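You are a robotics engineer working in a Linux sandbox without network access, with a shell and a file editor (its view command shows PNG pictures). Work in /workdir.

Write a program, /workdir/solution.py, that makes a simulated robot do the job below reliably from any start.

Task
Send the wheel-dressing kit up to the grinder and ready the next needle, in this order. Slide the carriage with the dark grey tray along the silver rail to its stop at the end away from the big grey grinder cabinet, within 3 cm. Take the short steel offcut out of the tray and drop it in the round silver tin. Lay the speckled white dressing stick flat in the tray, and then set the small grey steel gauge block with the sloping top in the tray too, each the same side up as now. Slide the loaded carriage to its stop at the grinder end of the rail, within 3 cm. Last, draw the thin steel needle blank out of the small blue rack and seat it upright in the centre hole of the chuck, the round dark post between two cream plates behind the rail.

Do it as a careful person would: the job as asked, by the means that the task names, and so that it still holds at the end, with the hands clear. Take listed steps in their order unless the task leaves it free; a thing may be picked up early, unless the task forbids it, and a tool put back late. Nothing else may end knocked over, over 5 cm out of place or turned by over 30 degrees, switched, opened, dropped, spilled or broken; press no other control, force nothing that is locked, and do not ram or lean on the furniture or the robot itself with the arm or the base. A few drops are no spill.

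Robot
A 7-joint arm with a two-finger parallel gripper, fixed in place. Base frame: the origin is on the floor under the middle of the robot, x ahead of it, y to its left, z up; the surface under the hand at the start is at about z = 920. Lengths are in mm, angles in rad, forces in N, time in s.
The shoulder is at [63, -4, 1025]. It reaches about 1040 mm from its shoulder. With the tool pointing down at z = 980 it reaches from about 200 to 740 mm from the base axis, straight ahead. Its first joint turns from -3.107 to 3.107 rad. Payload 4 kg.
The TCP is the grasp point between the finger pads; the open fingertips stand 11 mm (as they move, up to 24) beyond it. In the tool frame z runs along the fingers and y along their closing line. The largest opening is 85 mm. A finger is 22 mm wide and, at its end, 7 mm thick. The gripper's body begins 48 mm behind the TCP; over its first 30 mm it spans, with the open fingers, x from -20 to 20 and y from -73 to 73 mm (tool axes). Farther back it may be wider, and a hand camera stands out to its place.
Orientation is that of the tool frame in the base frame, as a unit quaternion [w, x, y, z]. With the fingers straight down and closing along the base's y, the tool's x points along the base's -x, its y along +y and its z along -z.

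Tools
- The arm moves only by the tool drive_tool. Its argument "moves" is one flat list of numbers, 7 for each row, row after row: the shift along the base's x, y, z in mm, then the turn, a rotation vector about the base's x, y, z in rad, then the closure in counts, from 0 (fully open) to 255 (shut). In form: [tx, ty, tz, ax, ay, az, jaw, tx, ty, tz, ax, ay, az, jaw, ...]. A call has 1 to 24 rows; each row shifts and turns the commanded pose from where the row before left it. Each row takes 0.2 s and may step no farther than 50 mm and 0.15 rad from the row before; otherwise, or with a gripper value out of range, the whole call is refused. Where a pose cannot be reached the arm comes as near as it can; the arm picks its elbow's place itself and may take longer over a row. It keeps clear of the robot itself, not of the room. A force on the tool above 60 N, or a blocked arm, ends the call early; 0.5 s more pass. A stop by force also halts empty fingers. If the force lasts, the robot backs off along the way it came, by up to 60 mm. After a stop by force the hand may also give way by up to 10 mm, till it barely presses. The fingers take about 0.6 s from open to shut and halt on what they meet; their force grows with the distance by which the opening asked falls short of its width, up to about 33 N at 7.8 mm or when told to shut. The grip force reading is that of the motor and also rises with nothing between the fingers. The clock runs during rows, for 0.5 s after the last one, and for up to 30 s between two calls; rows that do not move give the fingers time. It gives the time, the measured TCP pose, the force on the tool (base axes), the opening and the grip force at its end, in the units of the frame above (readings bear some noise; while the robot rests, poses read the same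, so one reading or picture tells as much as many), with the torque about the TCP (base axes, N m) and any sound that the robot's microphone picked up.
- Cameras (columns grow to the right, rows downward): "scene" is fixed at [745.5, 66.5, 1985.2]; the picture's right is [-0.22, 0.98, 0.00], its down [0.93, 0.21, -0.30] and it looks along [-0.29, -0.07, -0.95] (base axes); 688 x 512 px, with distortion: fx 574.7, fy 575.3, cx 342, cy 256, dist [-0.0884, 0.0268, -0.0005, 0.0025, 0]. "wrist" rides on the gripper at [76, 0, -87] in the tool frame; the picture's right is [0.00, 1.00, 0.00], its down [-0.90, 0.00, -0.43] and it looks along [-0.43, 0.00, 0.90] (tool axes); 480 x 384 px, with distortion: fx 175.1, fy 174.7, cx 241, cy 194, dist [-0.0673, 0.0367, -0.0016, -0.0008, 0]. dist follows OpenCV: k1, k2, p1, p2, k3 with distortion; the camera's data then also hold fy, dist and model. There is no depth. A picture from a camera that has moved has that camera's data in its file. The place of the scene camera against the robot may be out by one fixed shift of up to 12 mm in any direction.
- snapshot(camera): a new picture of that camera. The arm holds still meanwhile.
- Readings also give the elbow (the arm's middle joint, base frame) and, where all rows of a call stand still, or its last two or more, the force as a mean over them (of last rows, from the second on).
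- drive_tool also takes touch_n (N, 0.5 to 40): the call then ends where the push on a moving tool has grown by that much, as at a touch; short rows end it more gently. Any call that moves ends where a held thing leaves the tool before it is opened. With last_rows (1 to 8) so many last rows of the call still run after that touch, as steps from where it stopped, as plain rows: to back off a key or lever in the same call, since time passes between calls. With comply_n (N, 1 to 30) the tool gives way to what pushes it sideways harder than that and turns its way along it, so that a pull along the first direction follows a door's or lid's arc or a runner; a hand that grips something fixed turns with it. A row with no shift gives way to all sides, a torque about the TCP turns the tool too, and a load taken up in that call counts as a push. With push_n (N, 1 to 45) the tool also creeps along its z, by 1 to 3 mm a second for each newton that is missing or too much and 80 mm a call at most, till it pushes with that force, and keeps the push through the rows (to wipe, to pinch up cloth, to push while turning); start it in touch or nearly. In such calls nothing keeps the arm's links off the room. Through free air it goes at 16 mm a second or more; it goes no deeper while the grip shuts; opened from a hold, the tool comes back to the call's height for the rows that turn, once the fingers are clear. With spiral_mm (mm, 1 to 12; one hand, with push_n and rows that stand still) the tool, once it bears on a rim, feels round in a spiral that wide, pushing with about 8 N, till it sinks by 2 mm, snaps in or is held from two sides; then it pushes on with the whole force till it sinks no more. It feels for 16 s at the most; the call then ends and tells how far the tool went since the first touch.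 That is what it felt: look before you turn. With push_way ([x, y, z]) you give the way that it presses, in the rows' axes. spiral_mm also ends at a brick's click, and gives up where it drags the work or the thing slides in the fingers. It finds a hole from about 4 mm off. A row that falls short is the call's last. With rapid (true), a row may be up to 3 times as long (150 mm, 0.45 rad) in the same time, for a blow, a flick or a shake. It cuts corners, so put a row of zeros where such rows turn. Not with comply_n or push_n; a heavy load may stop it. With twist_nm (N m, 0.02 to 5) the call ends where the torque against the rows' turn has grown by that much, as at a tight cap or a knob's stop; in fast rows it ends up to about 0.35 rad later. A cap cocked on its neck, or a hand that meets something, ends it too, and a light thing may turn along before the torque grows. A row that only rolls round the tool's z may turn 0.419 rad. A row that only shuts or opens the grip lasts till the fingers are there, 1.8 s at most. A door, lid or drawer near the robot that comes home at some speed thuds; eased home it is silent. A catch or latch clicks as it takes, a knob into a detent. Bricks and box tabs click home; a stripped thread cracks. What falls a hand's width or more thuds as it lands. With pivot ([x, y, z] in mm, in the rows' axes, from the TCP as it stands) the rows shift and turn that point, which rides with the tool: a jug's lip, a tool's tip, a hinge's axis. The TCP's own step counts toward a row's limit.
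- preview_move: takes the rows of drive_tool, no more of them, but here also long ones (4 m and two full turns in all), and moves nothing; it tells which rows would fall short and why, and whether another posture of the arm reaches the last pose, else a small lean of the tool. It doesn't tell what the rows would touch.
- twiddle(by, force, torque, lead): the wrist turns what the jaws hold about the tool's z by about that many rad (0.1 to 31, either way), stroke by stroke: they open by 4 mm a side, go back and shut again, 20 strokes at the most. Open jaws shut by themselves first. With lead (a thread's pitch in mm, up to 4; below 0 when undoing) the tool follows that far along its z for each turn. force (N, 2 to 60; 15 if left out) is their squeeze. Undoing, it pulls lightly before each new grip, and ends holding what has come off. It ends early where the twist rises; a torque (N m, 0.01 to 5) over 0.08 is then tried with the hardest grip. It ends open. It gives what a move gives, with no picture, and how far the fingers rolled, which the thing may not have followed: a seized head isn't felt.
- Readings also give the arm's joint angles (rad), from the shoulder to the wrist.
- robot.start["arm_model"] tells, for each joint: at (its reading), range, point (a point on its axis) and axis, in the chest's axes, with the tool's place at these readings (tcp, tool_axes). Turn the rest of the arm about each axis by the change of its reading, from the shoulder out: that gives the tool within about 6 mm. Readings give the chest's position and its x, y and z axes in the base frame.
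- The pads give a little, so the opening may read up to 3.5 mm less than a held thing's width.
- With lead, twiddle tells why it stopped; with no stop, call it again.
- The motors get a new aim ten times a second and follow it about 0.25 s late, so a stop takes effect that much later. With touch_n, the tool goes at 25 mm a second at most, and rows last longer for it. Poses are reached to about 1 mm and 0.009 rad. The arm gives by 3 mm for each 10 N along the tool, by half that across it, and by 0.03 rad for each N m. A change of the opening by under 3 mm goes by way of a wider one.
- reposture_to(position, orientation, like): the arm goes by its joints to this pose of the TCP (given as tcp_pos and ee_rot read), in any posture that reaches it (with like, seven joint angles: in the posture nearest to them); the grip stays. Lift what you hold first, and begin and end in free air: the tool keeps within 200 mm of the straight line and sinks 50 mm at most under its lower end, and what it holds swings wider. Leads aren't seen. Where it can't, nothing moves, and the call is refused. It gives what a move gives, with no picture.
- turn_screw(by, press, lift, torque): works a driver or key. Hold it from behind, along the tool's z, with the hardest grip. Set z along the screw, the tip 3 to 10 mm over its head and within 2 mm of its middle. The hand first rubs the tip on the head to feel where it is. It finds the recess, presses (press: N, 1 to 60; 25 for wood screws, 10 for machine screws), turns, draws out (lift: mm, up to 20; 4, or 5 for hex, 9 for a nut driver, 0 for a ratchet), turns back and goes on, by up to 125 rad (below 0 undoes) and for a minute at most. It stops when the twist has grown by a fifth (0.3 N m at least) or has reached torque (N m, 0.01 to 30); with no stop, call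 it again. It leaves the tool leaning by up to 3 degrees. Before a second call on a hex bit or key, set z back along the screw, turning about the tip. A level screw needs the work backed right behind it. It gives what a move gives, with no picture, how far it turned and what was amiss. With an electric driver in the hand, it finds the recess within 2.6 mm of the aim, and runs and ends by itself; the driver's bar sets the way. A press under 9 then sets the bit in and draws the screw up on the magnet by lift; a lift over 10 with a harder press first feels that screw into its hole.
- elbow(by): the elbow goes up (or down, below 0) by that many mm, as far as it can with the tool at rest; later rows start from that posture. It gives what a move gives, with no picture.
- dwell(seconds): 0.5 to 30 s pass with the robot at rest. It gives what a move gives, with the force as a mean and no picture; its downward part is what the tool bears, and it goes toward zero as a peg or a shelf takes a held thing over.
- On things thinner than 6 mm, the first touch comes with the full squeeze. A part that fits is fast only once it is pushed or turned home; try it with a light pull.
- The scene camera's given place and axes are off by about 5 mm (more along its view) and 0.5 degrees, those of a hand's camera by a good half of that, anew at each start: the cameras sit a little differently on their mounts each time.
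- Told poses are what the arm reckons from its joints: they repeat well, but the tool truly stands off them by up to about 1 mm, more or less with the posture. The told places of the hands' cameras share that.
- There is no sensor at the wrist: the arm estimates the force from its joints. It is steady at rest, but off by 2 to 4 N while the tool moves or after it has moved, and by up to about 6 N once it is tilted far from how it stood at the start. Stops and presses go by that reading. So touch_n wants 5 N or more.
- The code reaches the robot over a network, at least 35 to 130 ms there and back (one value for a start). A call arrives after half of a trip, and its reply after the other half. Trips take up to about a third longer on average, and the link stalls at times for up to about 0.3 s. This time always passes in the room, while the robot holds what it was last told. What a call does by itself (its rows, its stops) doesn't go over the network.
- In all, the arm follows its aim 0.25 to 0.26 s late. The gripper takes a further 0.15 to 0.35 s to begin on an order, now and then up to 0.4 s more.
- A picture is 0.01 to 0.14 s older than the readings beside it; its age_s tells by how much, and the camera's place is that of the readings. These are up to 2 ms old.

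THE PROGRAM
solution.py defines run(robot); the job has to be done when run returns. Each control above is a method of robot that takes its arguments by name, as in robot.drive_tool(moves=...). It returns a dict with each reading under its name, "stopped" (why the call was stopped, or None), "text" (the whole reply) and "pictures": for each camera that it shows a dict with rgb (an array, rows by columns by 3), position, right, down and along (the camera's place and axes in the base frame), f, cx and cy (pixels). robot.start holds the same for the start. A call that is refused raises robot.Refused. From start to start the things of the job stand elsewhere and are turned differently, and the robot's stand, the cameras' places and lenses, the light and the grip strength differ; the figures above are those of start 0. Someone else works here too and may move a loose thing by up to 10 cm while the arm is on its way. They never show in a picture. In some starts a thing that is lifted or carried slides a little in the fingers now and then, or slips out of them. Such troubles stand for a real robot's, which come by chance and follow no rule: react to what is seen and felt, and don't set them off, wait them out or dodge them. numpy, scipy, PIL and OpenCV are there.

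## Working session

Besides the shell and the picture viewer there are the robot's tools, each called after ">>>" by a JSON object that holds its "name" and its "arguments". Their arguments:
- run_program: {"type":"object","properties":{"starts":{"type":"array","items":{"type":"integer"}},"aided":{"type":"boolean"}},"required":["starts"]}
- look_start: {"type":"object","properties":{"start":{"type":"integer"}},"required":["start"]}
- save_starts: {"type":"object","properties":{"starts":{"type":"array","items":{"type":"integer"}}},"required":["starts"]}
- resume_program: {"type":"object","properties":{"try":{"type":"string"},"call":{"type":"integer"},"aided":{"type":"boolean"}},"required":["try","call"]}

Start 0 reads:
clock: 0.0
tcp_pos: [393.6, 237.7, 1190.0]
ee_rot: [0.001, 0.001, 1.0, 0.001]
ft_force: [0.0, 0.0, 0.0]
wrist_torque: [0.0, 0.0, 0.0]
width: 85.1
grasp_force: 0.0
joint angles: [0.625, 0.244, 0.012, 1.115, -0.003, 1.78, 2.527]
elbow: [146.1, 55.1, 1433.0]
chest position: [-0.2, -0.0, 1024.8]
chest axes: [[1.0, -0.0002, 0.0], [0.0002, 1.0, 0.0], [0.0, 0.0, 1.0]]
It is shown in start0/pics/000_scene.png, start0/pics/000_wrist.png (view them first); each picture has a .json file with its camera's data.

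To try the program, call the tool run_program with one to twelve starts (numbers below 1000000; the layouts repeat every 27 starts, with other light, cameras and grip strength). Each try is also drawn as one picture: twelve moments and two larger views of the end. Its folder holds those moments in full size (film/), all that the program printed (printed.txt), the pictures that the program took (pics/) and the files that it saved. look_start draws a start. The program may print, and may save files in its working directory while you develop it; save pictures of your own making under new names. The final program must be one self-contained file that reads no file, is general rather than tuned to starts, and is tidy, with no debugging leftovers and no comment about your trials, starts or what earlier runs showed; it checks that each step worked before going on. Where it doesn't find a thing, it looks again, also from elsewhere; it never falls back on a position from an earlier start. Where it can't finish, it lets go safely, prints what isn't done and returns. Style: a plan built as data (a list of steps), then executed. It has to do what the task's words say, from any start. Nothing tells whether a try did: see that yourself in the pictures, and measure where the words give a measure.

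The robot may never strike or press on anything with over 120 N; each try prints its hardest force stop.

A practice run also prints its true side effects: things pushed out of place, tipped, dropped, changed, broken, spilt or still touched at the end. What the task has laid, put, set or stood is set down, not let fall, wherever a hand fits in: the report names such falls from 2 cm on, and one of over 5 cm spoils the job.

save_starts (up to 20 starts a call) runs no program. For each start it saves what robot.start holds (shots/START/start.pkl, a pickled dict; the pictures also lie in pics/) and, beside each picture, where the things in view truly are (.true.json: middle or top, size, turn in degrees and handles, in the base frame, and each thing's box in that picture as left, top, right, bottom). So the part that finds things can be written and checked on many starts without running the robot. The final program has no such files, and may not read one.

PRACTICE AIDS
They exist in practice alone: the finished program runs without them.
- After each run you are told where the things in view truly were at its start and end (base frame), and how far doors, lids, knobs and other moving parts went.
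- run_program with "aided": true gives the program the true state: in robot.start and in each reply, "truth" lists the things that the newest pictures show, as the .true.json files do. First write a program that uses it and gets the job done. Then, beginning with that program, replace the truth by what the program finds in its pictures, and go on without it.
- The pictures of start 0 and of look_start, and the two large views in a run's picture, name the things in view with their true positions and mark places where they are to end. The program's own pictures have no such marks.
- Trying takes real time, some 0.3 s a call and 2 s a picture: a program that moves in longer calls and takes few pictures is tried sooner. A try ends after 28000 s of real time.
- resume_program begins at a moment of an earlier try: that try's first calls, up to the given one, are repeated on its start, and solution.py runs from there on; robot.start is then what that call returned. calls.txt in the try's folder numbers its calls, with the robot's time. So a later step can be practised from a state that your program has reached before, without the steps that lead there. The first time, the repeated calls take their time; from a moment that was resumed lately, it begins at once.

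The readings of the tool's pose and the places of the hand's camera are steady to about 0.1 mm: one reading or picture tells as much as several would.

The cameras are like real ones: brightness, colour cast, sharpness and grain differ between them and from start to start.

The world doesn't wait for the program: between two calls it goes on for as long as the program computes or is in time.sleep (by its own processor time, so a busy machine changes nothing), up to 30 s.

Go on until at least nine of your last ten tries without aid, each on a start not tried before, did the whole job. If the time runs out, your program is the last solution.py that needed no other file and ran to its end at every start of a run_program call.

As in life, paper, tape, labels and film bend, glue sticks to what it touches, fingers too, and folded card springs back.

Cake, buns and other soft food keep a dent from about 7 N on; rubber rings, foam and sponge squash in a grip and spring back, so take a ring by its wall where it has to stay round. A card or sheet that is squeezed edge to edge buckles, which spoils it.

```bash
cd /workdir; ls -laR . | head -50; cat start0/pics/*.json; nproc; free -g; python3 -c "import cv2, scipy, numpy; print(cv2.__version__, scipy.__version__, numpy.__version__)"
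```

```text
.:
total 16
drwxr-xr-x  4 agent agent 4096 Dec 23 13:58 .
drwxr-xr-x 22 root  root  4096 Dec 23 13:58 ..
drwxr-xr-x  2 agent agent 4096 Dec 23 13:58 pics
drwxr-xr-x  3 agent agent 4096 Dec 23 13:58 start0

./pics:
total 8
drwxr-xr-x 2 agent agent 4096 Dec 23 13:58 .
drwxr-xr-x 4 agent agent 4096 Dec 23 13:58 ..

./start0:
total 12
drwxr-xr-x 3 agent agent 4096 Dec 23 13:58 .
drwxr-xr-x 4 agent agent 4096 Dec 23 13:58 ..
drwxr-xr-x 2 agent agent 4096 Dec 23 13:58 pics

./start0/pics:
total 708
drwxr-xr-x 2 agent agent   4096 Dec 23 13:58 .
drwxr-xr-x 3 agent agent   4096 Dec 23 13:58 ..
-rw-r--r-- 1 agent agent    274 Jan  1  1970 000_scene.json
-rw-r--r-- 1 agent agent 449153 Jan  1  1970 000_scene.png
-rw-r--r-- 1 agent agent    271 Jan  1  1970 000_wrist.json
-rw-r--r-- 1 agent agent 257153 Jan  1  1970 000_wrist.png
{"position": [745.5, 66.5, 1985.2], "right": [-0.2195, 0.9756, 0.0], "down": [0.9316, 0.2096, -0.2969], "along": [-0.2897, -0.0652, -0.9549], "f": 574.7, "cx": 342.0, "cy": 256.0, "fy": 575.3, "dist": [-0.0884, 0.0268, -0.0005, 0.0025, 0], "model": "radial", "age_s": 0.021}{"position": [317.4, 237.4, 1276.0], "right": [0.0032, 1.0, 0.0026], "down": [0.9015, -0.004, 0.4327], "along": [0.4327, 0.0009, -0.9015], "f": 175.1, "cx": 241.0, "cy": 194.0, "fy": 174.7, "dist": [-0.0673, 0.0367, -0.0016, -0.0008, 0], "model": "radial", "age_s": 0.03}2
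               total        used        free      shared  buff/cache   available
Mem:               3           0           3           0           0           3
Swap:              0           0           0
4.12.0 1.16.1 2.3.5
```

View /workdir/start0/pics/000_scene.png

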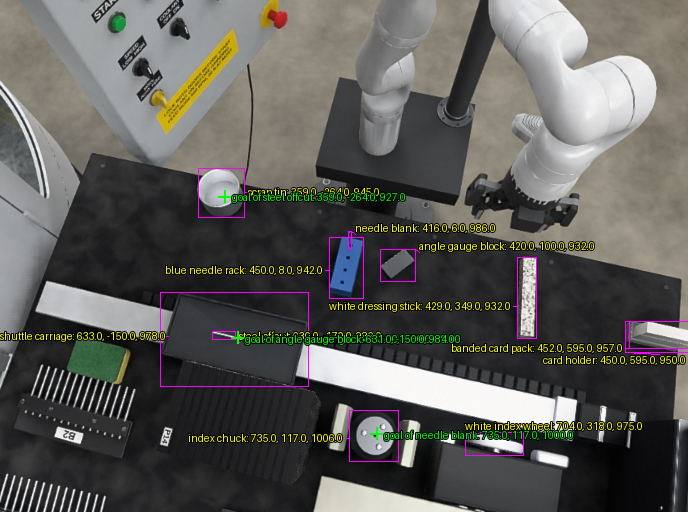

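View /workdir/start0/pics/000_wrist.png

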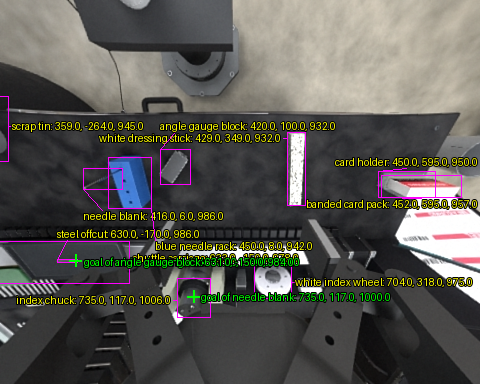

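>>> {"name": "save_starts", "arguments": {"starts": [0,1,2,3,4,5,6,7,8,9,10,11,12,13,14,15,16,17,18,19]}}

```text
shots/0: start.pkl, pics/000_scene.true.json, pics/000_wrist.true.json
shots/1: start.pkl, pics/000_scene.true.json, pics/000_wrist.true.json
shots/2: start.pkl, pics/000_scene.true.json, pics/000_wrist.true.json
shots/3: start.pkl, pics/000_scene.true.json, pics/000_wrist.true.json
shots/4: start.pkl, pics/000_scene.true.json, pics/000_wrist.true.json
shots/5: start.pkl, pics/000_scene.true.json, pics/000_wrist.true.json
shots/6: start.pkl, pics/000_scene.true.json, pics/000_wrist.true.json
shots/7: start.pkl, pics/000_scene.true.json, pics/000_wrist.true.json
shots/8: start.pkl, pics/000_scene.true.json, pics/000_wrist.true.json
shots/9: start.pkl, pics/000_scene.true.json, pics/000_wrist.true.json
shots/10: start.pkl, pics/000_scene.true.json, pics/000_wrist.true.json
shots/11: start.pkl, pics/000_scene.true.json, pics/000_wrist.true.json
shots/12: start.pkl, pics/000_scene.true.json, pics/000_wrist.true.json
shots/13: start.pkl, pics/000_scene.true.json, pics/000_wrist.true.json
shots/14: start.pkl, pics/000_scene.true.json, pics/000_wrist.true.json
shots/15: start.pkl, pics/000_scene.true.json, pics/000_wrist.true.json
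shots/16: start.pkl, pics/000_scene.true.json, pics/000_wrist.true.json
shots/17: start.pkl, pics/000_scene.true.json, pics/000_wrist.true.json
shots/18: start.pkl, pics/000_scene.true.json, pics/000_wrist.true.json
shots/19: start.pkl, pics/000_scene.true.json, pics/000_wrist.true.json
```

```bash
cd /workdir; ls shots/0 shots/0/pics; cat shots/0/pics/000_scene.true.json; echo; cat shots/0/pics/000_wrist.true.json; echo; python3 -c "
import pickle
d=pickle.load(open('shots/0/start.pkl','rb'))
for k,v in d.items():
    if k=='pictures':
        for c,p in v.items():
            print(c,{a:(b if a!='rgb' else b.shape) for a,b in p.items()})
    else: print(k,v)
"
```

```text
shots/0:
pics
start.pkl

shots/0/pics:
000_scene.json
000_scene.png
000_scene.true.json
000_wrist.json
000_wrist.png
000_wrist.true.json
{"time_s": 0.0, "things": [{"name": "shuttle carriage", "centre": [633.0, -150.0, 978.0], "moves": "slides", "axis": [0.0, 1.0, 0.0], "now": 250.0, "shut_open": [0.0, 600.0], "box": [160, 292, 308, 386]}, {"name": "steel offcut", "centre": [630.0, -170.0, 986.0], "size": [5.0, 5.0, 40.0], "yaw": 0.0, "tilt": 90, "foot_top_z": [984.0, 989.0], "box": [212, 331, 235, 339]}, {"name": "scrap tin", "centre": [359.0, -264.0, 945.0], "size": [80.0, 80.0, 50.0], "yaw": -109.0, "tilt": 0, "foot_top_z": [920.0, 970.0], "box": [198, 168, 244, 217]}, {"name": "white dressing stick", "centre": [429.0, 349.0, 932.0], "size": [150.0, 25.0, 25.0], "yaw": -175.0, "tilt": 0, "foot_top_z": [920.0, 945.0], "box": [517, 257, 536, 338]}, {"name": "shuttle tray", "top": [631.0, -150.0, 984.0], "size": [228.0, 104.0], "yaw": -90.0}, {"name": "angle gauge block", "centre": [420.0, 100.0, 932.0], "size": [30.0, 60.0, 24.0], "yaw": -128.0, "tilt": 0, "foot_top_z": [920.0, 944.0], "box": [380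, 249, 415, 281]}, {"name": "needle blank", "centre": [416.0, 6.0, 986.0], "size": [3.0, 3.0, 120.0], "yaw": -90.0, "tilt": 3, "foot_top_z": [926.0, 1046.0], "box": [348, 231, 351, 248]}, {"name": "index chuck bore", "top": [735.0, 117.0, 1000.0], "size": [5.0, 5.0], "yaw": -90.0}, {"name": "blue needle rack", "centre": [450.0, 8.0, 942.0], "size": [100.0, 40.0, 45.0], "yaw": 0.0, "tilt": 0, "foot_top_z": [920.0, 965.0], "box": [329, 237, 363, 298]}, {"name": "white index wheel", "centre": [704.0, 318.0, 975.0], "handles": [[704.0, 318.0, 975.0]], "moves": "turns", "axis": [1.0, 0.0, 0.0], "pivot": [718.0, 318.0, 975.0], "now": 0.0, "shut_open": [0.0, 240.0], "box": [465, 432, 523, 455]}, {"name": "index chuck", "centre": [735.0, 117.0, 1006.0], "moves": "turns", "axis": [0.0, 0.0, 1.0], "pivot": [735.0, 117.0, 981.0], "now": 0.0, "shut_open": [0.0, 240.0], "box": [349, 410, 398, 461]}, {"name": "banded card pack", "centre": [452.0, 595.0, 957.0], "size": [85.0, 20.0, 66.0], "yaw": -90.0, "tilt": 0, "foot_top_z": [924.0, 990.0], "box": [629, 321, 694, 348]}, {"name": "card holder", "centre": [450.0, 595.0, 950.0], "size": [96.0, 34.0, 60.0], "yaw": -90.0, "tilt": 0, "foot_top_z": [920.0, 980.0], "box": [625, 321, 693, 352]}]}
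{"time_s": 0.0, "things": [{"name": "shuttle carriage", "centre": [633.0, -150.0, 978.0], "moves": "slides", "axis": [0.0, 1.0, 0.0], "now": 250.0, "shut_open": [0.0, 600.0], "box": [-2, 241, 129, 283]}, {"name": "steel offcut", "centre": [630.0, -170.0, 986.0], "size": [5.0, 5.0, 40.0], "yaw": 0.0, "tilt": 90, "foot_top_z": [984.0, 989.0], "box": [57, 259, 77, 262]}, {"name": "scrap tin", "centre": [359.0, -264.0, 945.0], "size": [80.0, 80.0, 50.0], "yaw": -109.0, "tilt": 0, "foot_top_z": [920.0, 970.0], "box": [-125, 96, 8, 161]}, {"name": "white dressing stick", "centre": [429.0, 349.0, 932.0], "size": [150.0, 25.0, 25.0], "yaw": -175.0, "tilt": 0, "foot_top_z": [920.0, 945.0], "box": [287, 132, 305, 205]}, {"name": "shuttle tray", "top": [631.0, -150.0, 984.0], "size": [228.0, 104.0], "yaw": -90.0}, {"name": "angle gauge block", "centre": [420.0, 100.0, 932.0], "size": [30.0, 60.0, 24.0], "yaw": -128.0, "tilt": 0, "foot_top_z": [920.0, 944.0], "box": [160, 149, 190, 184]}, {"name": "needle blank", "centre": [416.0, 6.0, 986.0], "size": [3.0, 3.0, 120.0], "yaw": -90.0, "tilt": 3, "foot_top_z": [926.0, 1046.0], "box": [83, 168, 122, 189]}, {"name": "index chuck bore", "top": [735.0, 117.0, 1000.0], "size": [5.0, 5.0], "yaw": -90.0}, {"name": "blue needle rack", "centre": [450.0, 8.0, 942.0], "size": [100.0, 40.0, 45.0], "yaw": 0.0, "tilt": 0, "foot_top_z": [920.0, 965.0], "box": [108, 157, 151, 208]}, {"name": "white index wheel", "centre": [704.0, 318.0, 975.0], "handles": [[704.0, 318.0, 975.0]], "moves": "turns", "axis": [1.0, 0.0, 0.0], "pivot": [718.0, 318.0, 975.0], "now": 0.0, "shut_open": [0.0, 240.0], "box": [254, 265, 291, 298]}, {"name": "index chuck", "centre": [735.0, 117.0, 1006.0], "moves": "turns", "axis": [0.0, 0.0, 1.0], "pivot": [735.0, 117.0, 981.0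], "now": 0.0, "shut_open": [0.0, 240.0], "box": [177, 278, 210, 317]}, {"name": "banded card pack", "centre": [452.0, 595.0, 957.0], "size": [85.0, 20.0, 66.0], "yaw": -90.0, "tilt": 0, "foot_top_z": [924.0, 990.0], "box": [381, 175, 461, 197]}, {"name": "card holder", "centre": [450.0, 595.0, 950.0], "size": [96.0, 34.0, 60.0], "yaw": -90.0, "tilt": 0, "foot_top_z": [920.0, 980.0], "box": [378, 171, 435, 197]}]}
stopped None
text clock: 0.0
tcp_pos: [393.6, 237.7, 1190.0]
ee_rot: [0.001, 0.001, 1.0, 0.001]
ft_force: [0.0, 0.0, 0.0]
wrist_torque: [0.0, 0.0, 0.0]
width: 85.1
grasp_force: 0.0
joint angles: [0.625, 0.244, 0.012, 1.115, -0.003, 1.78, 2.527]
elbow: [146.1, 55.1, 1433.0]
chest position: [-0.2, -0.0, 1024.8]
chest axes: [[1.0, -0.0002, 0.0], [0.0002, 1.0, 0.0], [0.0, 0.0, 1.0]]
clock 0.0
tcp_pos [393.6, 237.7, 1190.0]
ee_rot [0.001, 0.001, 1.0, 0.001]
ft_force [0.0, 0.0, 0.0]
wrist_torque [0.0, 0.0, 0.0]
width 85.1
grasp_force 0.0
joint angles [0.625, 0.244, 0.012, 1.115, -0.003, 1.78, 2.527]
elbow [146.1, 55.1, 1433.0]
chest position [-0.2, -0.0, 1024.8]
chest axes [[1.0, -0.0002, 0.0], [0.0002, 1.0, 0.0], [0.0, 0.0, 1.0]]
scene {'position': array([ 745.5,   66.5, 1985.2]), 'right': array([-0.2195,  0.9756,  0.    ]), 'down': array([ 0.9316,  0.2096, -0.2969]), 'along': array([-0.2897, -0.0652, -0.9549]), 'f': 574.7, 'cx': 342.0, 'cy': 256.0, 'fy': 575.3, 'dist': array([-0.0884,  0.0268, -0.0005,  0.0025,  0.    ]), 'model': 'radial', 'age_s': 0.021, 'rgb': (512, 688, 3)}
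wrist {'position': array([ 317.4,  237.4, 1276. ]), 'right': array([0.0032, 1.    , 0.0026]), 'down': array([ 0.9015, -0.004 ,  0.4327]), 'along': array([ 4.327e-01,  9.000e-04, -9.015e-01]), 'f': 175.1, 'cx': 241.0, 'cy': 194.0, 'fy': 174.7, 'dist': array([-0.0673,  0.0367, -0.0016, -0.0008,  0.    ]), 'model': 'radial', 'age_s': 0.03, 'rgb': (384, 480, 3)}
arm_model {'at': [0.6243, 0.24347, 0.01239, 1.11492, -0.00314, 1.78093, 2.52671], 'range': [[-3.05433, 3.05433], [-2.19911, 2.19911], [-3.05433, 3.05433], [0.03491, 2.53073], [-3.05433, 3.05433], [-2.04204, 2.04204], [-3.05433, 3.05433]], 'point': [[60.0, 0.0, -128.4], [63.1, -4.4, 0.0], [108.0, 20.1, 204.2], [145.5, 55.0, 408.3], [308.5, 177.4, 452.3], [393.1, 237.1, 474.6], [393.3, 237.5, 307.1]], 'axis': [[0.0, 0.0, 1.0], [-0.5846, 0.8113, 0.0], [-0.1956, -0.1409, -0.9705], [-0.5749, 0.8183, -0.003], [-0.7995, -0.5624, -0.2109], [-0.5754, 0.8179, 0.0002], [-0.0018, -0.0015, 1.0]], 'slides': [False, False, False, False, False, False, False], 'tcp': [393.5, 237.8, 165.1], 'tool_axes': [[-1.0, 0.0017, -0.0018], [0.0017, 1.0, 0.0015], [0.0018, 0.0015, -1.0]]}
```

>>> {"name": "save_starts", "arguments": {"starts": [20,21,22,23,24,25,26,27,28,29,30,31,32,33,34,35,36,37,38,39]}}

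```text
shots/20: start.pkl, pics/000_scene.true.json, pics/000_wrist.true.json
shots/21: start.pkl, pics/000_scene.true.json, pics/000_wrist.true.json
shots/22: start.pkl, pics/000_scene.true.json, pics/000_wrist.true.json
shots/23: start.pkl, pics/000_scene.true.json, pics/000_wrist.true.json
shots/24: start.pkl, pics/000_scene.true.json, pics/000_wrist.true.json
shots/25: start.pkl, pics/000_scene.true.json, pics/000_wrist.true.json
shots/26: start.pkl, pics/000_scene.true.json, pics/000_wrist.true.json
shots/27: start.pkl, pics/000_scene.true.json, pics/000_wrist.true.json
shots/28: start.pkl, pics/000_scene.true.json, pics/000_wrist.true.json
shots/29: start.pkl, pics/000_scene.true.json, pics/000_wrist.true.json
shots/30: start.pkl, pics/000_scene.true.json, pics/000_wrist.true.json
shots/31: start.pkl, pics/000_scene.true.json, pics/000_wrist.true.json
shots/32: start.pkl, pics/000_scene.true.json, pics/000_wrist.true.json
shots/33: start.pkl, pics/000_scene.true.json, pics/000_wrist.true.json
shots/34: start.pkl, pics/000_scene.true.json, pics/000_wrist.true.json
shots/35: start.pkl, pics/000_scene.true.json, pics/000_wrist.true.json
shots/36: start.pkl, pics/000_scene.true.json, pics/000_wrist.true.json
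shots/37: start.pkl, pics/000_scene.true.json, pics/000_wrist.true.json
shots/38: start.pkl, pics/000_scene.true.json, pics/000_wrist.true.json
shots/39: start.pkl, pics/000_scene.true.json, pics/000_wrist.true.json
```

```bash
cd /workdir; mkdir -p v; cat > tab.py <<'E'
import pickle,json,sys
for s in range(40):
    d=pickle.load(open(f'shots/{s}/start.pkl','rb'))
    T={}
    for c in ('wrist','scene'):
        for t in json.load(open(f'shots/{s}/pics/000_{c}.true.json'))['things']: T[t['name']]=t
    def g(n):
        t=T.get(n)
        if not t: return 'NONE'
        return str([int(v) for v in t.get('centre',t.get('top'))]).replace(' ','')+(' %d'%t['yaw'] if 'yaw' in t else '')
    c=T['shuttle carriage']
    print(s,'tcp',[int(v) for v in d['tcp_pos']],'car',g('shuttle carriage'),c['axis'],c['now'],c['shut_open'],'off',g('steel offcut'),'tin',g('scrap tin'),'stick',g('white dressing stick'),'blk',g('angle gauge block'),'ndl',g('needle blank'),'rack',g('blue needle rack'),'bore',g('index chuck bore'))
E
python3 tab.py
python3 -c "
import cv2,numpy as np
for k in range(3):
    ims=[cv2.imread(f'shots/{s}/pics/000_scene.png') for s in range(k*9,k*9+9)]
    for s,i in enumerate(ims): cv2.putText(i,str(s+k*9),(5,25),0,1,(0,255,255),2)
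    cv2.imwrite(f'v/m{k}.png',np.vstack([np.hstack(ims[i*3:i*3+3]) for i in range(3)]))
"
```

```text
0 tcp [393, 237, 1190] car [633,-150,978] [0.0, 1.0, 0.0] 250.0 [0.0, 600.0] off [630,-170,986] 0 tin [359,-264,945] -109 stick [429,349,932] -175 blk [420,100,932] -128 ndl [416,6,986] -90 rack [450,8,942] 0 bore [735,117,1000] -90
1 tcp [362, -99, 1226] car [533,-150,978] [0.0, 1.0, 0.0] 250.0 [0.0, 600.0] off [530,-170,986] 0 tin [324,-78,945] 114 stick [293,183,932] 98 blk [457,426,932] 3 ndl [349,48,986] -90 rack [383,50,942] 0 bore [635,117,1000] -90
2 tcp [374, -30, 1190] car [583,-100,978] [0.0, 1.0, 0.0] 250.0 [0.0, 600.0] off [580,-120,986] 0 tin [451,-137,945] 16 stick [444,212,932] -108 blk [428,393,932] -85 ndl [366,62,986] -90 rack [400,64,942] 0 bore [685,167,1000] -90
3 tcp [372, 53, 1189] car [583,-100,978] [0.0, 1.0, 0.0] 250.0 [0.0, 600.0] off [580,-120,986] 0 tin [320,-244,945] 57 stick [372,202,932] 155 blk [356,412,932] -156 ndl [366,59,986] -90 rack [400,61,942] 0 bore [685,167,1000] -90
4 tcp [373, 48, 1189] car [583,-100,978] [0.0, 1.0, 0.0] 250.0 [0.0, 600.0] off [580,-120,986] 0 tin [426,-40,945] 10 stick [307,295,932] -92 blk [477,345,932] -85 ndl [366,52,986] -90 rack [400,54,942] 0 bore [685,167,1000] -90
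5 tcp [312, 208, 1209] car [583,-100,978] [0.0, 1.0, 0.0] 250.0 [0.0, 600.0] off [580,-120,986] 0 tin [400,-89,945] -78 stick [496,375,932] 99 blk [363,308,932] -178 ndl [406,98,986] -90 rack [440,100,942] 0 bore [685,167,1000] -90
6 tcp [364, 93, 1189] car [583,-150,978] [0.0, 1.0, 0.0] 250.0 [0.0, 600.0] off [580,-170,986] 0 tin [351,-3,945] 104 stick [346,313,932] -160 blk [469,544,932] 119 ndl [366,109,986] -90 rack [400,111,942] 0 bore [685,117,1000] -90
7 tcp [392, -239, 1189] car [533,-100,978] [0.0, 1.0, 0.0] 250.0 [0.0, 600.0] off [530,-120,986] 0 tin [395,33,945] -84 stick [379,335,932] 39 blk [283,193,932] 167 ndl [316,124,986] -90 rack NONE bore [635,167,1000] -90
8 tcp [433, 154, 1218] car [583,-50,978] [0.0, 1.0, 0.0] 250.0 [0.0, 600.0] off [580,-70,986] 0 tin [313,128,945] -175 stick [403,329,932] 146 blk [442,491,932] 11 ndl NONE rack [444,150,942] 0 bore [685,217,1000] -90
9 tcp [333, -174, 1189] car [533,-100,978] [0.0, 1.0, 0.0] 250.0 [0.0, 600.0] off [530,-120,986] 0 tin [265,-173,945] 16 stick [312,68,932] -6 blk [388,436,932] 81 ndl [316,139,986] -90 rack NONE bore [635,167,1000] -90
10 tcp [372, 269, 1189] car [533,-100,978] [0.0, 1.0, 0.0] 250.0 [0.0, 600.0] off [530,-120,986] 0 tin [265,30,945] -64 stick [362,284,932] 90 blk [431,249,932] -142 ndl [316,157,986] -90 rack [350,159,942] 0 bore [635,167,1000] -90
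11 tcp [363, 98, 1236] car [583,-150,978] [0.0, 1.0, 0.0] 250.0 [0.0, 600.0] off [580,-170,986] 0 tin [413,-258,945] 126 stick [374,169,932] -133 blk [303,317,932] -73 ndl [334,48,986] -90 rack [368,50,942] 0 bore [685,117,1000] -90
12 tcp [417, 193, 1189] car [583,-150,978] [0.0, 1.0, 0.0] 250.0 [0.0, 600.0] off [580,-170,986] 0 tin [350,-66,945] 155 stick [397,456,932] -11 blk [355,196,932] 86 ndl [366,93,986] -90 rack [400,95,942] 0 bore [685,117,1000] -90
13 tcp [389, -244, 1189] car [533,-150,978] [0.0, 1.0, 0.0] 250.0 [0.0, 600.0] off [530,-170,986] 0 tin [364,-62,945] -13 stick [302,447,932] 162 blk [260,328,932] 168 ndl [316,75,986] -90 rack NONE bore [635,117,1000] -90
14 tcp [305, 219, 1230] car [583,-100,978] [0.0, 1.0, 0.0] 250.0 [0.0, 600.0] off [580,-120,986] 0 tin [414,-152,945] 44 stick [454,126,932] -93 blk [462,439,932] 47 ndl [366,-3,986] -90 rack [400,-1,942] 0 bore [685,167,1000] -90
15 tcp [349, 231, 1189] car [583,-50,978] [0.0, 1.0, 0.0] 250.0 [0.0, 600.0] off [580,-70,986] 0 tin [451,-202,945] 79 stick [421,480,932] -158 blk [411,313,932] -130 ndl [366,103,986] -90 rack [400,105,942] 0 bore [685,217,1000] -90
16 tcp [371, -54, 1189] car [583,-100,978] [0.0, 1.0, 0.0] 250.0 [0.0, 600.0] off [580,-120,986] 0 tin [342,-146,945] 21 stick [374,254,932] -13 blk [312,425,932] 171 ndl [366,61,986] -90 rack [400,63,942] 0 bore [685,167,1000] -90
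17 tcp [409, 166, 1189] car [583,-100,978] [0.0, 1.0, 0.0] 250.0 [0.0, 600.0] off [580,-120,986] 0 tin [478,-133,945] 24 stick [446,448,932] -77 blk [459,591,932] 3 ndl [406,98,986] -90 rack [440,100,942] 0 bore [685,167,1000] -90
18 tcp [278, 254, 1223] car [583,-100,978] [0.0, 1.0, 0.0] 250.0 [0.0, 600.0] off [580,-120,986] 0 tin [398,-315,945] 50 stick [374,405,932] 62 blk [467,328,932] -109 ndl [366,21,986] -90 rack [400,23,942] 0 bore [685,167,1000] -90
19 tcp [348, -141, 1189] car [583,-50,978] [0.0, 1.0, 0.0] 250.0 [0.0, 600.0] off [580,-70,986] 0 tin [348,69,945] 72 stick [322,359,932] 136 blk [365,484,932] -111 ndl [366,208,986] -90 rack NONE bore [685,217,1000] -90
20 tcp [229, 297, 1229] car [583,-50,978] [0.0, 1.0, 0.0] 250.0 [0.0, 600.0] off [580,-70,986] 0 tin [487,39,945] -65 stick [443,329,932] -22 blk [390,506,932] -180 ndl NONE rack [454,150,942] 0 bore [685,217,1000] -90
21 tcp [370, 65, 1189] car [633,-150,978] [0.0, 1.0, 0.0] 250.0 [0.0, 600.0] off [630,-170,986] 0 tin [519,-350,945] -78 stick [334,312,932] -92 blk [527,413,932] 7 ndl [416,18,986] -90 rack [450,20,942] 0 bore [735,117,1000] -90
22 tcp [369, 75, 1189] car [583,-100,978] [0.0, 1.0, 0.0] 250.0 [0.0, 600.0] off [580,-120,986] 0 tin [420,-308,945] -153 stick [400,75,932] 177 blk [325,139,932] -32 ndl [366,18,986] -90 rack [400,20,942] 0 bore [685,167,1000] -90
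23 tcp [327, -185, 1189] car [633,-100,978] [0.0, 1.0, 0.0] 250.0 [0.0, 600.0] off [630,-120,986] 0 tin [538,16,945] -83 stick [404,300,932] 65 blk [392,428,932] 95 ndl [416,136,986] -90 rack [450,138,942] 0 bore [735,167,1000] -90
24 tcp [374, -41, 1189] car [583,-150,978] [0.0, 1.0, 0.0] 250.0 [0.0, 600.0] off [580,-170,986] 0 tin [452,-229,945] -150 stick [353,103,932] 38 blk [440,411,932] -108 ndl [366,8,986] -90 rack [400,10,942] 0 bore [685,117,1000] -90
25 tcp [386, -249, 1189] car [633,-100,978] [0.0, 1.0, 0.0] 250.0 [0.0, 600.0] off [630,-120,986] 0 tin [530,-178,945] -176 stick [487,285,932] -26 blk [376,236,932] 156 ndl [416,162,986] -90 rack NONE bore [735,167,1000] -90
26 tcp [413, 183, 1189] car [633,-100,978] [0.0, 1.0, 0.0] 250.0 [0.0, 600.0] off [630,-120,986] 0 tin [410,-234,945] 116 stick [540,386,932] 70 blk [432,252,932] 3 ndl [416,56,986] -90 rack [450,58,942] 0 bore [735,167,1000] -90
27 tcp [273, -258, 1189] car [633,-150,978] [0.0, 1.0, 0.0] 250.0 [0.0, 600.0] off [630,-170,986] 0 tin [359,-264,945] -109 stick [429,349,932] -175 blk [420,100,932] -128 ndl [416,6,986] -90 rack [450,8,942] 0 bore [735,117,1000] -90
28 tcp [348, 300, 1189] car [533,-150,978] [0.0, 1.0, 0.0] 250.0 [0.0, 600.0] off [530,-170,986] 0 tin [324,-78,945] 114 stick [293,183,932] 98 blk [457,426,932] 3 ndl [349,48,986] -90 rack [383,50,942] 0 bore [635,117,1000] -90
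29 tcp [284, -246, 1189] car [583,-100,978] [0.0, 1.0, 0.0] 250.0 [0.0, 600.0] off [580,-120,986] 0 tin [451,-137,945] 16 stick [444,212,932] -108 blk [428,393,932] -85 ndl [366,62,986] -90 rack [400,64,942] 0 bore [685,167,1000] -90
30 tcp [285, -244, 1215] car [583,-100,978] [0.0, 1.0, 0.0] 250.0 [0.0, 600.0] off [580,-120,986] 0 tin [320,-244,945] 57 stick [372,202,932] 155 blk [356,412,932] -156 ndl [366,59,986] -90 rack [400,61,942] 0 bore [685,167,1000] -90
31 tcp [331, -175, 1189] car [583,-100,978] [0.0, 1.0, 0.0] 250.0 [0.0, 600.0] off [580,-120,986] 0 tin [426,-40,945] 10 stick [307,295,932] -92 blk [477,345,932] -85 ndl [366,52,986] -90 rack [400,54,942] 0 bore [685,167,1000] -90
32 tcp [369, 70, 1189] car [583,-100,978] [0.0, 1.0, 0.0] 250.0 [0.0, 600.0] off [580,-120,986] 0 tin [400,-89,945] -77 stick [496,375,932] 99 blk [363,308,932] -178 ndl [406,98,986] -90 rack [440,100,942] 0 bore [685,167,1000] -90
33 tcp [376, -13, 1189] car [583,-150,978] [0.0, 1.0, 0.0] 250.0 [0.0, 600.0] off [580,-170,986] 0 tin [351,-3,945] 104 stick [346,313,932] -160 blk [469,544,932] 119 ndl [366,109,986] -90 rack [400,111,942] 0 bore [685,117,1000] -90
34 tcp [369, 273, 1189] car [533,-100,978] [0.0, 1.0, 0.0] 250.0 [0.0, 600.0] off [530,-120,986] 0 tin [395,33,945] -84 stick [379,335,932] 39 blk [283,193,932] 167 ndl [316,124,986] -90 rack [350,126,942] 0 bore [635,167,1000] -90
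35 tcp [357, -117, 1190] car [583,-50,978] [0.0, 1.0, 0.0] 250.0 [0.0, 600.0] off [580,-70,986] 0 tin [313,128,945] -176 stick [403,329,932] 145 blk [442,491,932] 11 ndl [410,148,986] -90 rack [444,150,942] 0 bore [685,217,1000] -90
36 tcp [322, 327, 1190] car [533,-100,978] [0.0, 1.0, 0.0] 250.0 [0.0, 600.0] off [530,-120,986] 0 tin [265,-173,945] 16 stick [312,68,932] -6 blk [388,436,932] 81 ndl [316,139,986] -90 rack [350,141,942] 0 bore [635,167,1000] -90
37 tcp [360, -109, 1189] car [533,-100,978] [0.0, 1.0, 0.0] 250.0 [0.0, 600.0] off [530,-120,986] 0 tin [265,30,945] -64 stick [362,284,932] 90 blk [431,249,932] -142 ndl [316,157,986] -90 rack NONE bore [635,167,1000] -90
38 tcp [358, -115, 1211] car [583,-150,978] [0.0, 1.0, 0.0] 250.0 [0.0, 600.0] off [580,-170,986] 0 tin [413,-258,945] 126 stick [374,169,932] -133 blk [303,317,932] -73 ndl [334,48,986] -90 rack [368,50,942] 0 bore [685,117,1000] -90
39 tcp [334, -266, 1189] car [583,-150,978] [0.0, 1.0, 0.0] 250.0 [0.0, 600.0] off [580,-170,986] 0 tin [350,-66,945] 155 stick [397,456,932] -11 blk [355,196,932] 86 ndl [366,93,986] -90 rack NONE bore [685,117,1000] -90
```

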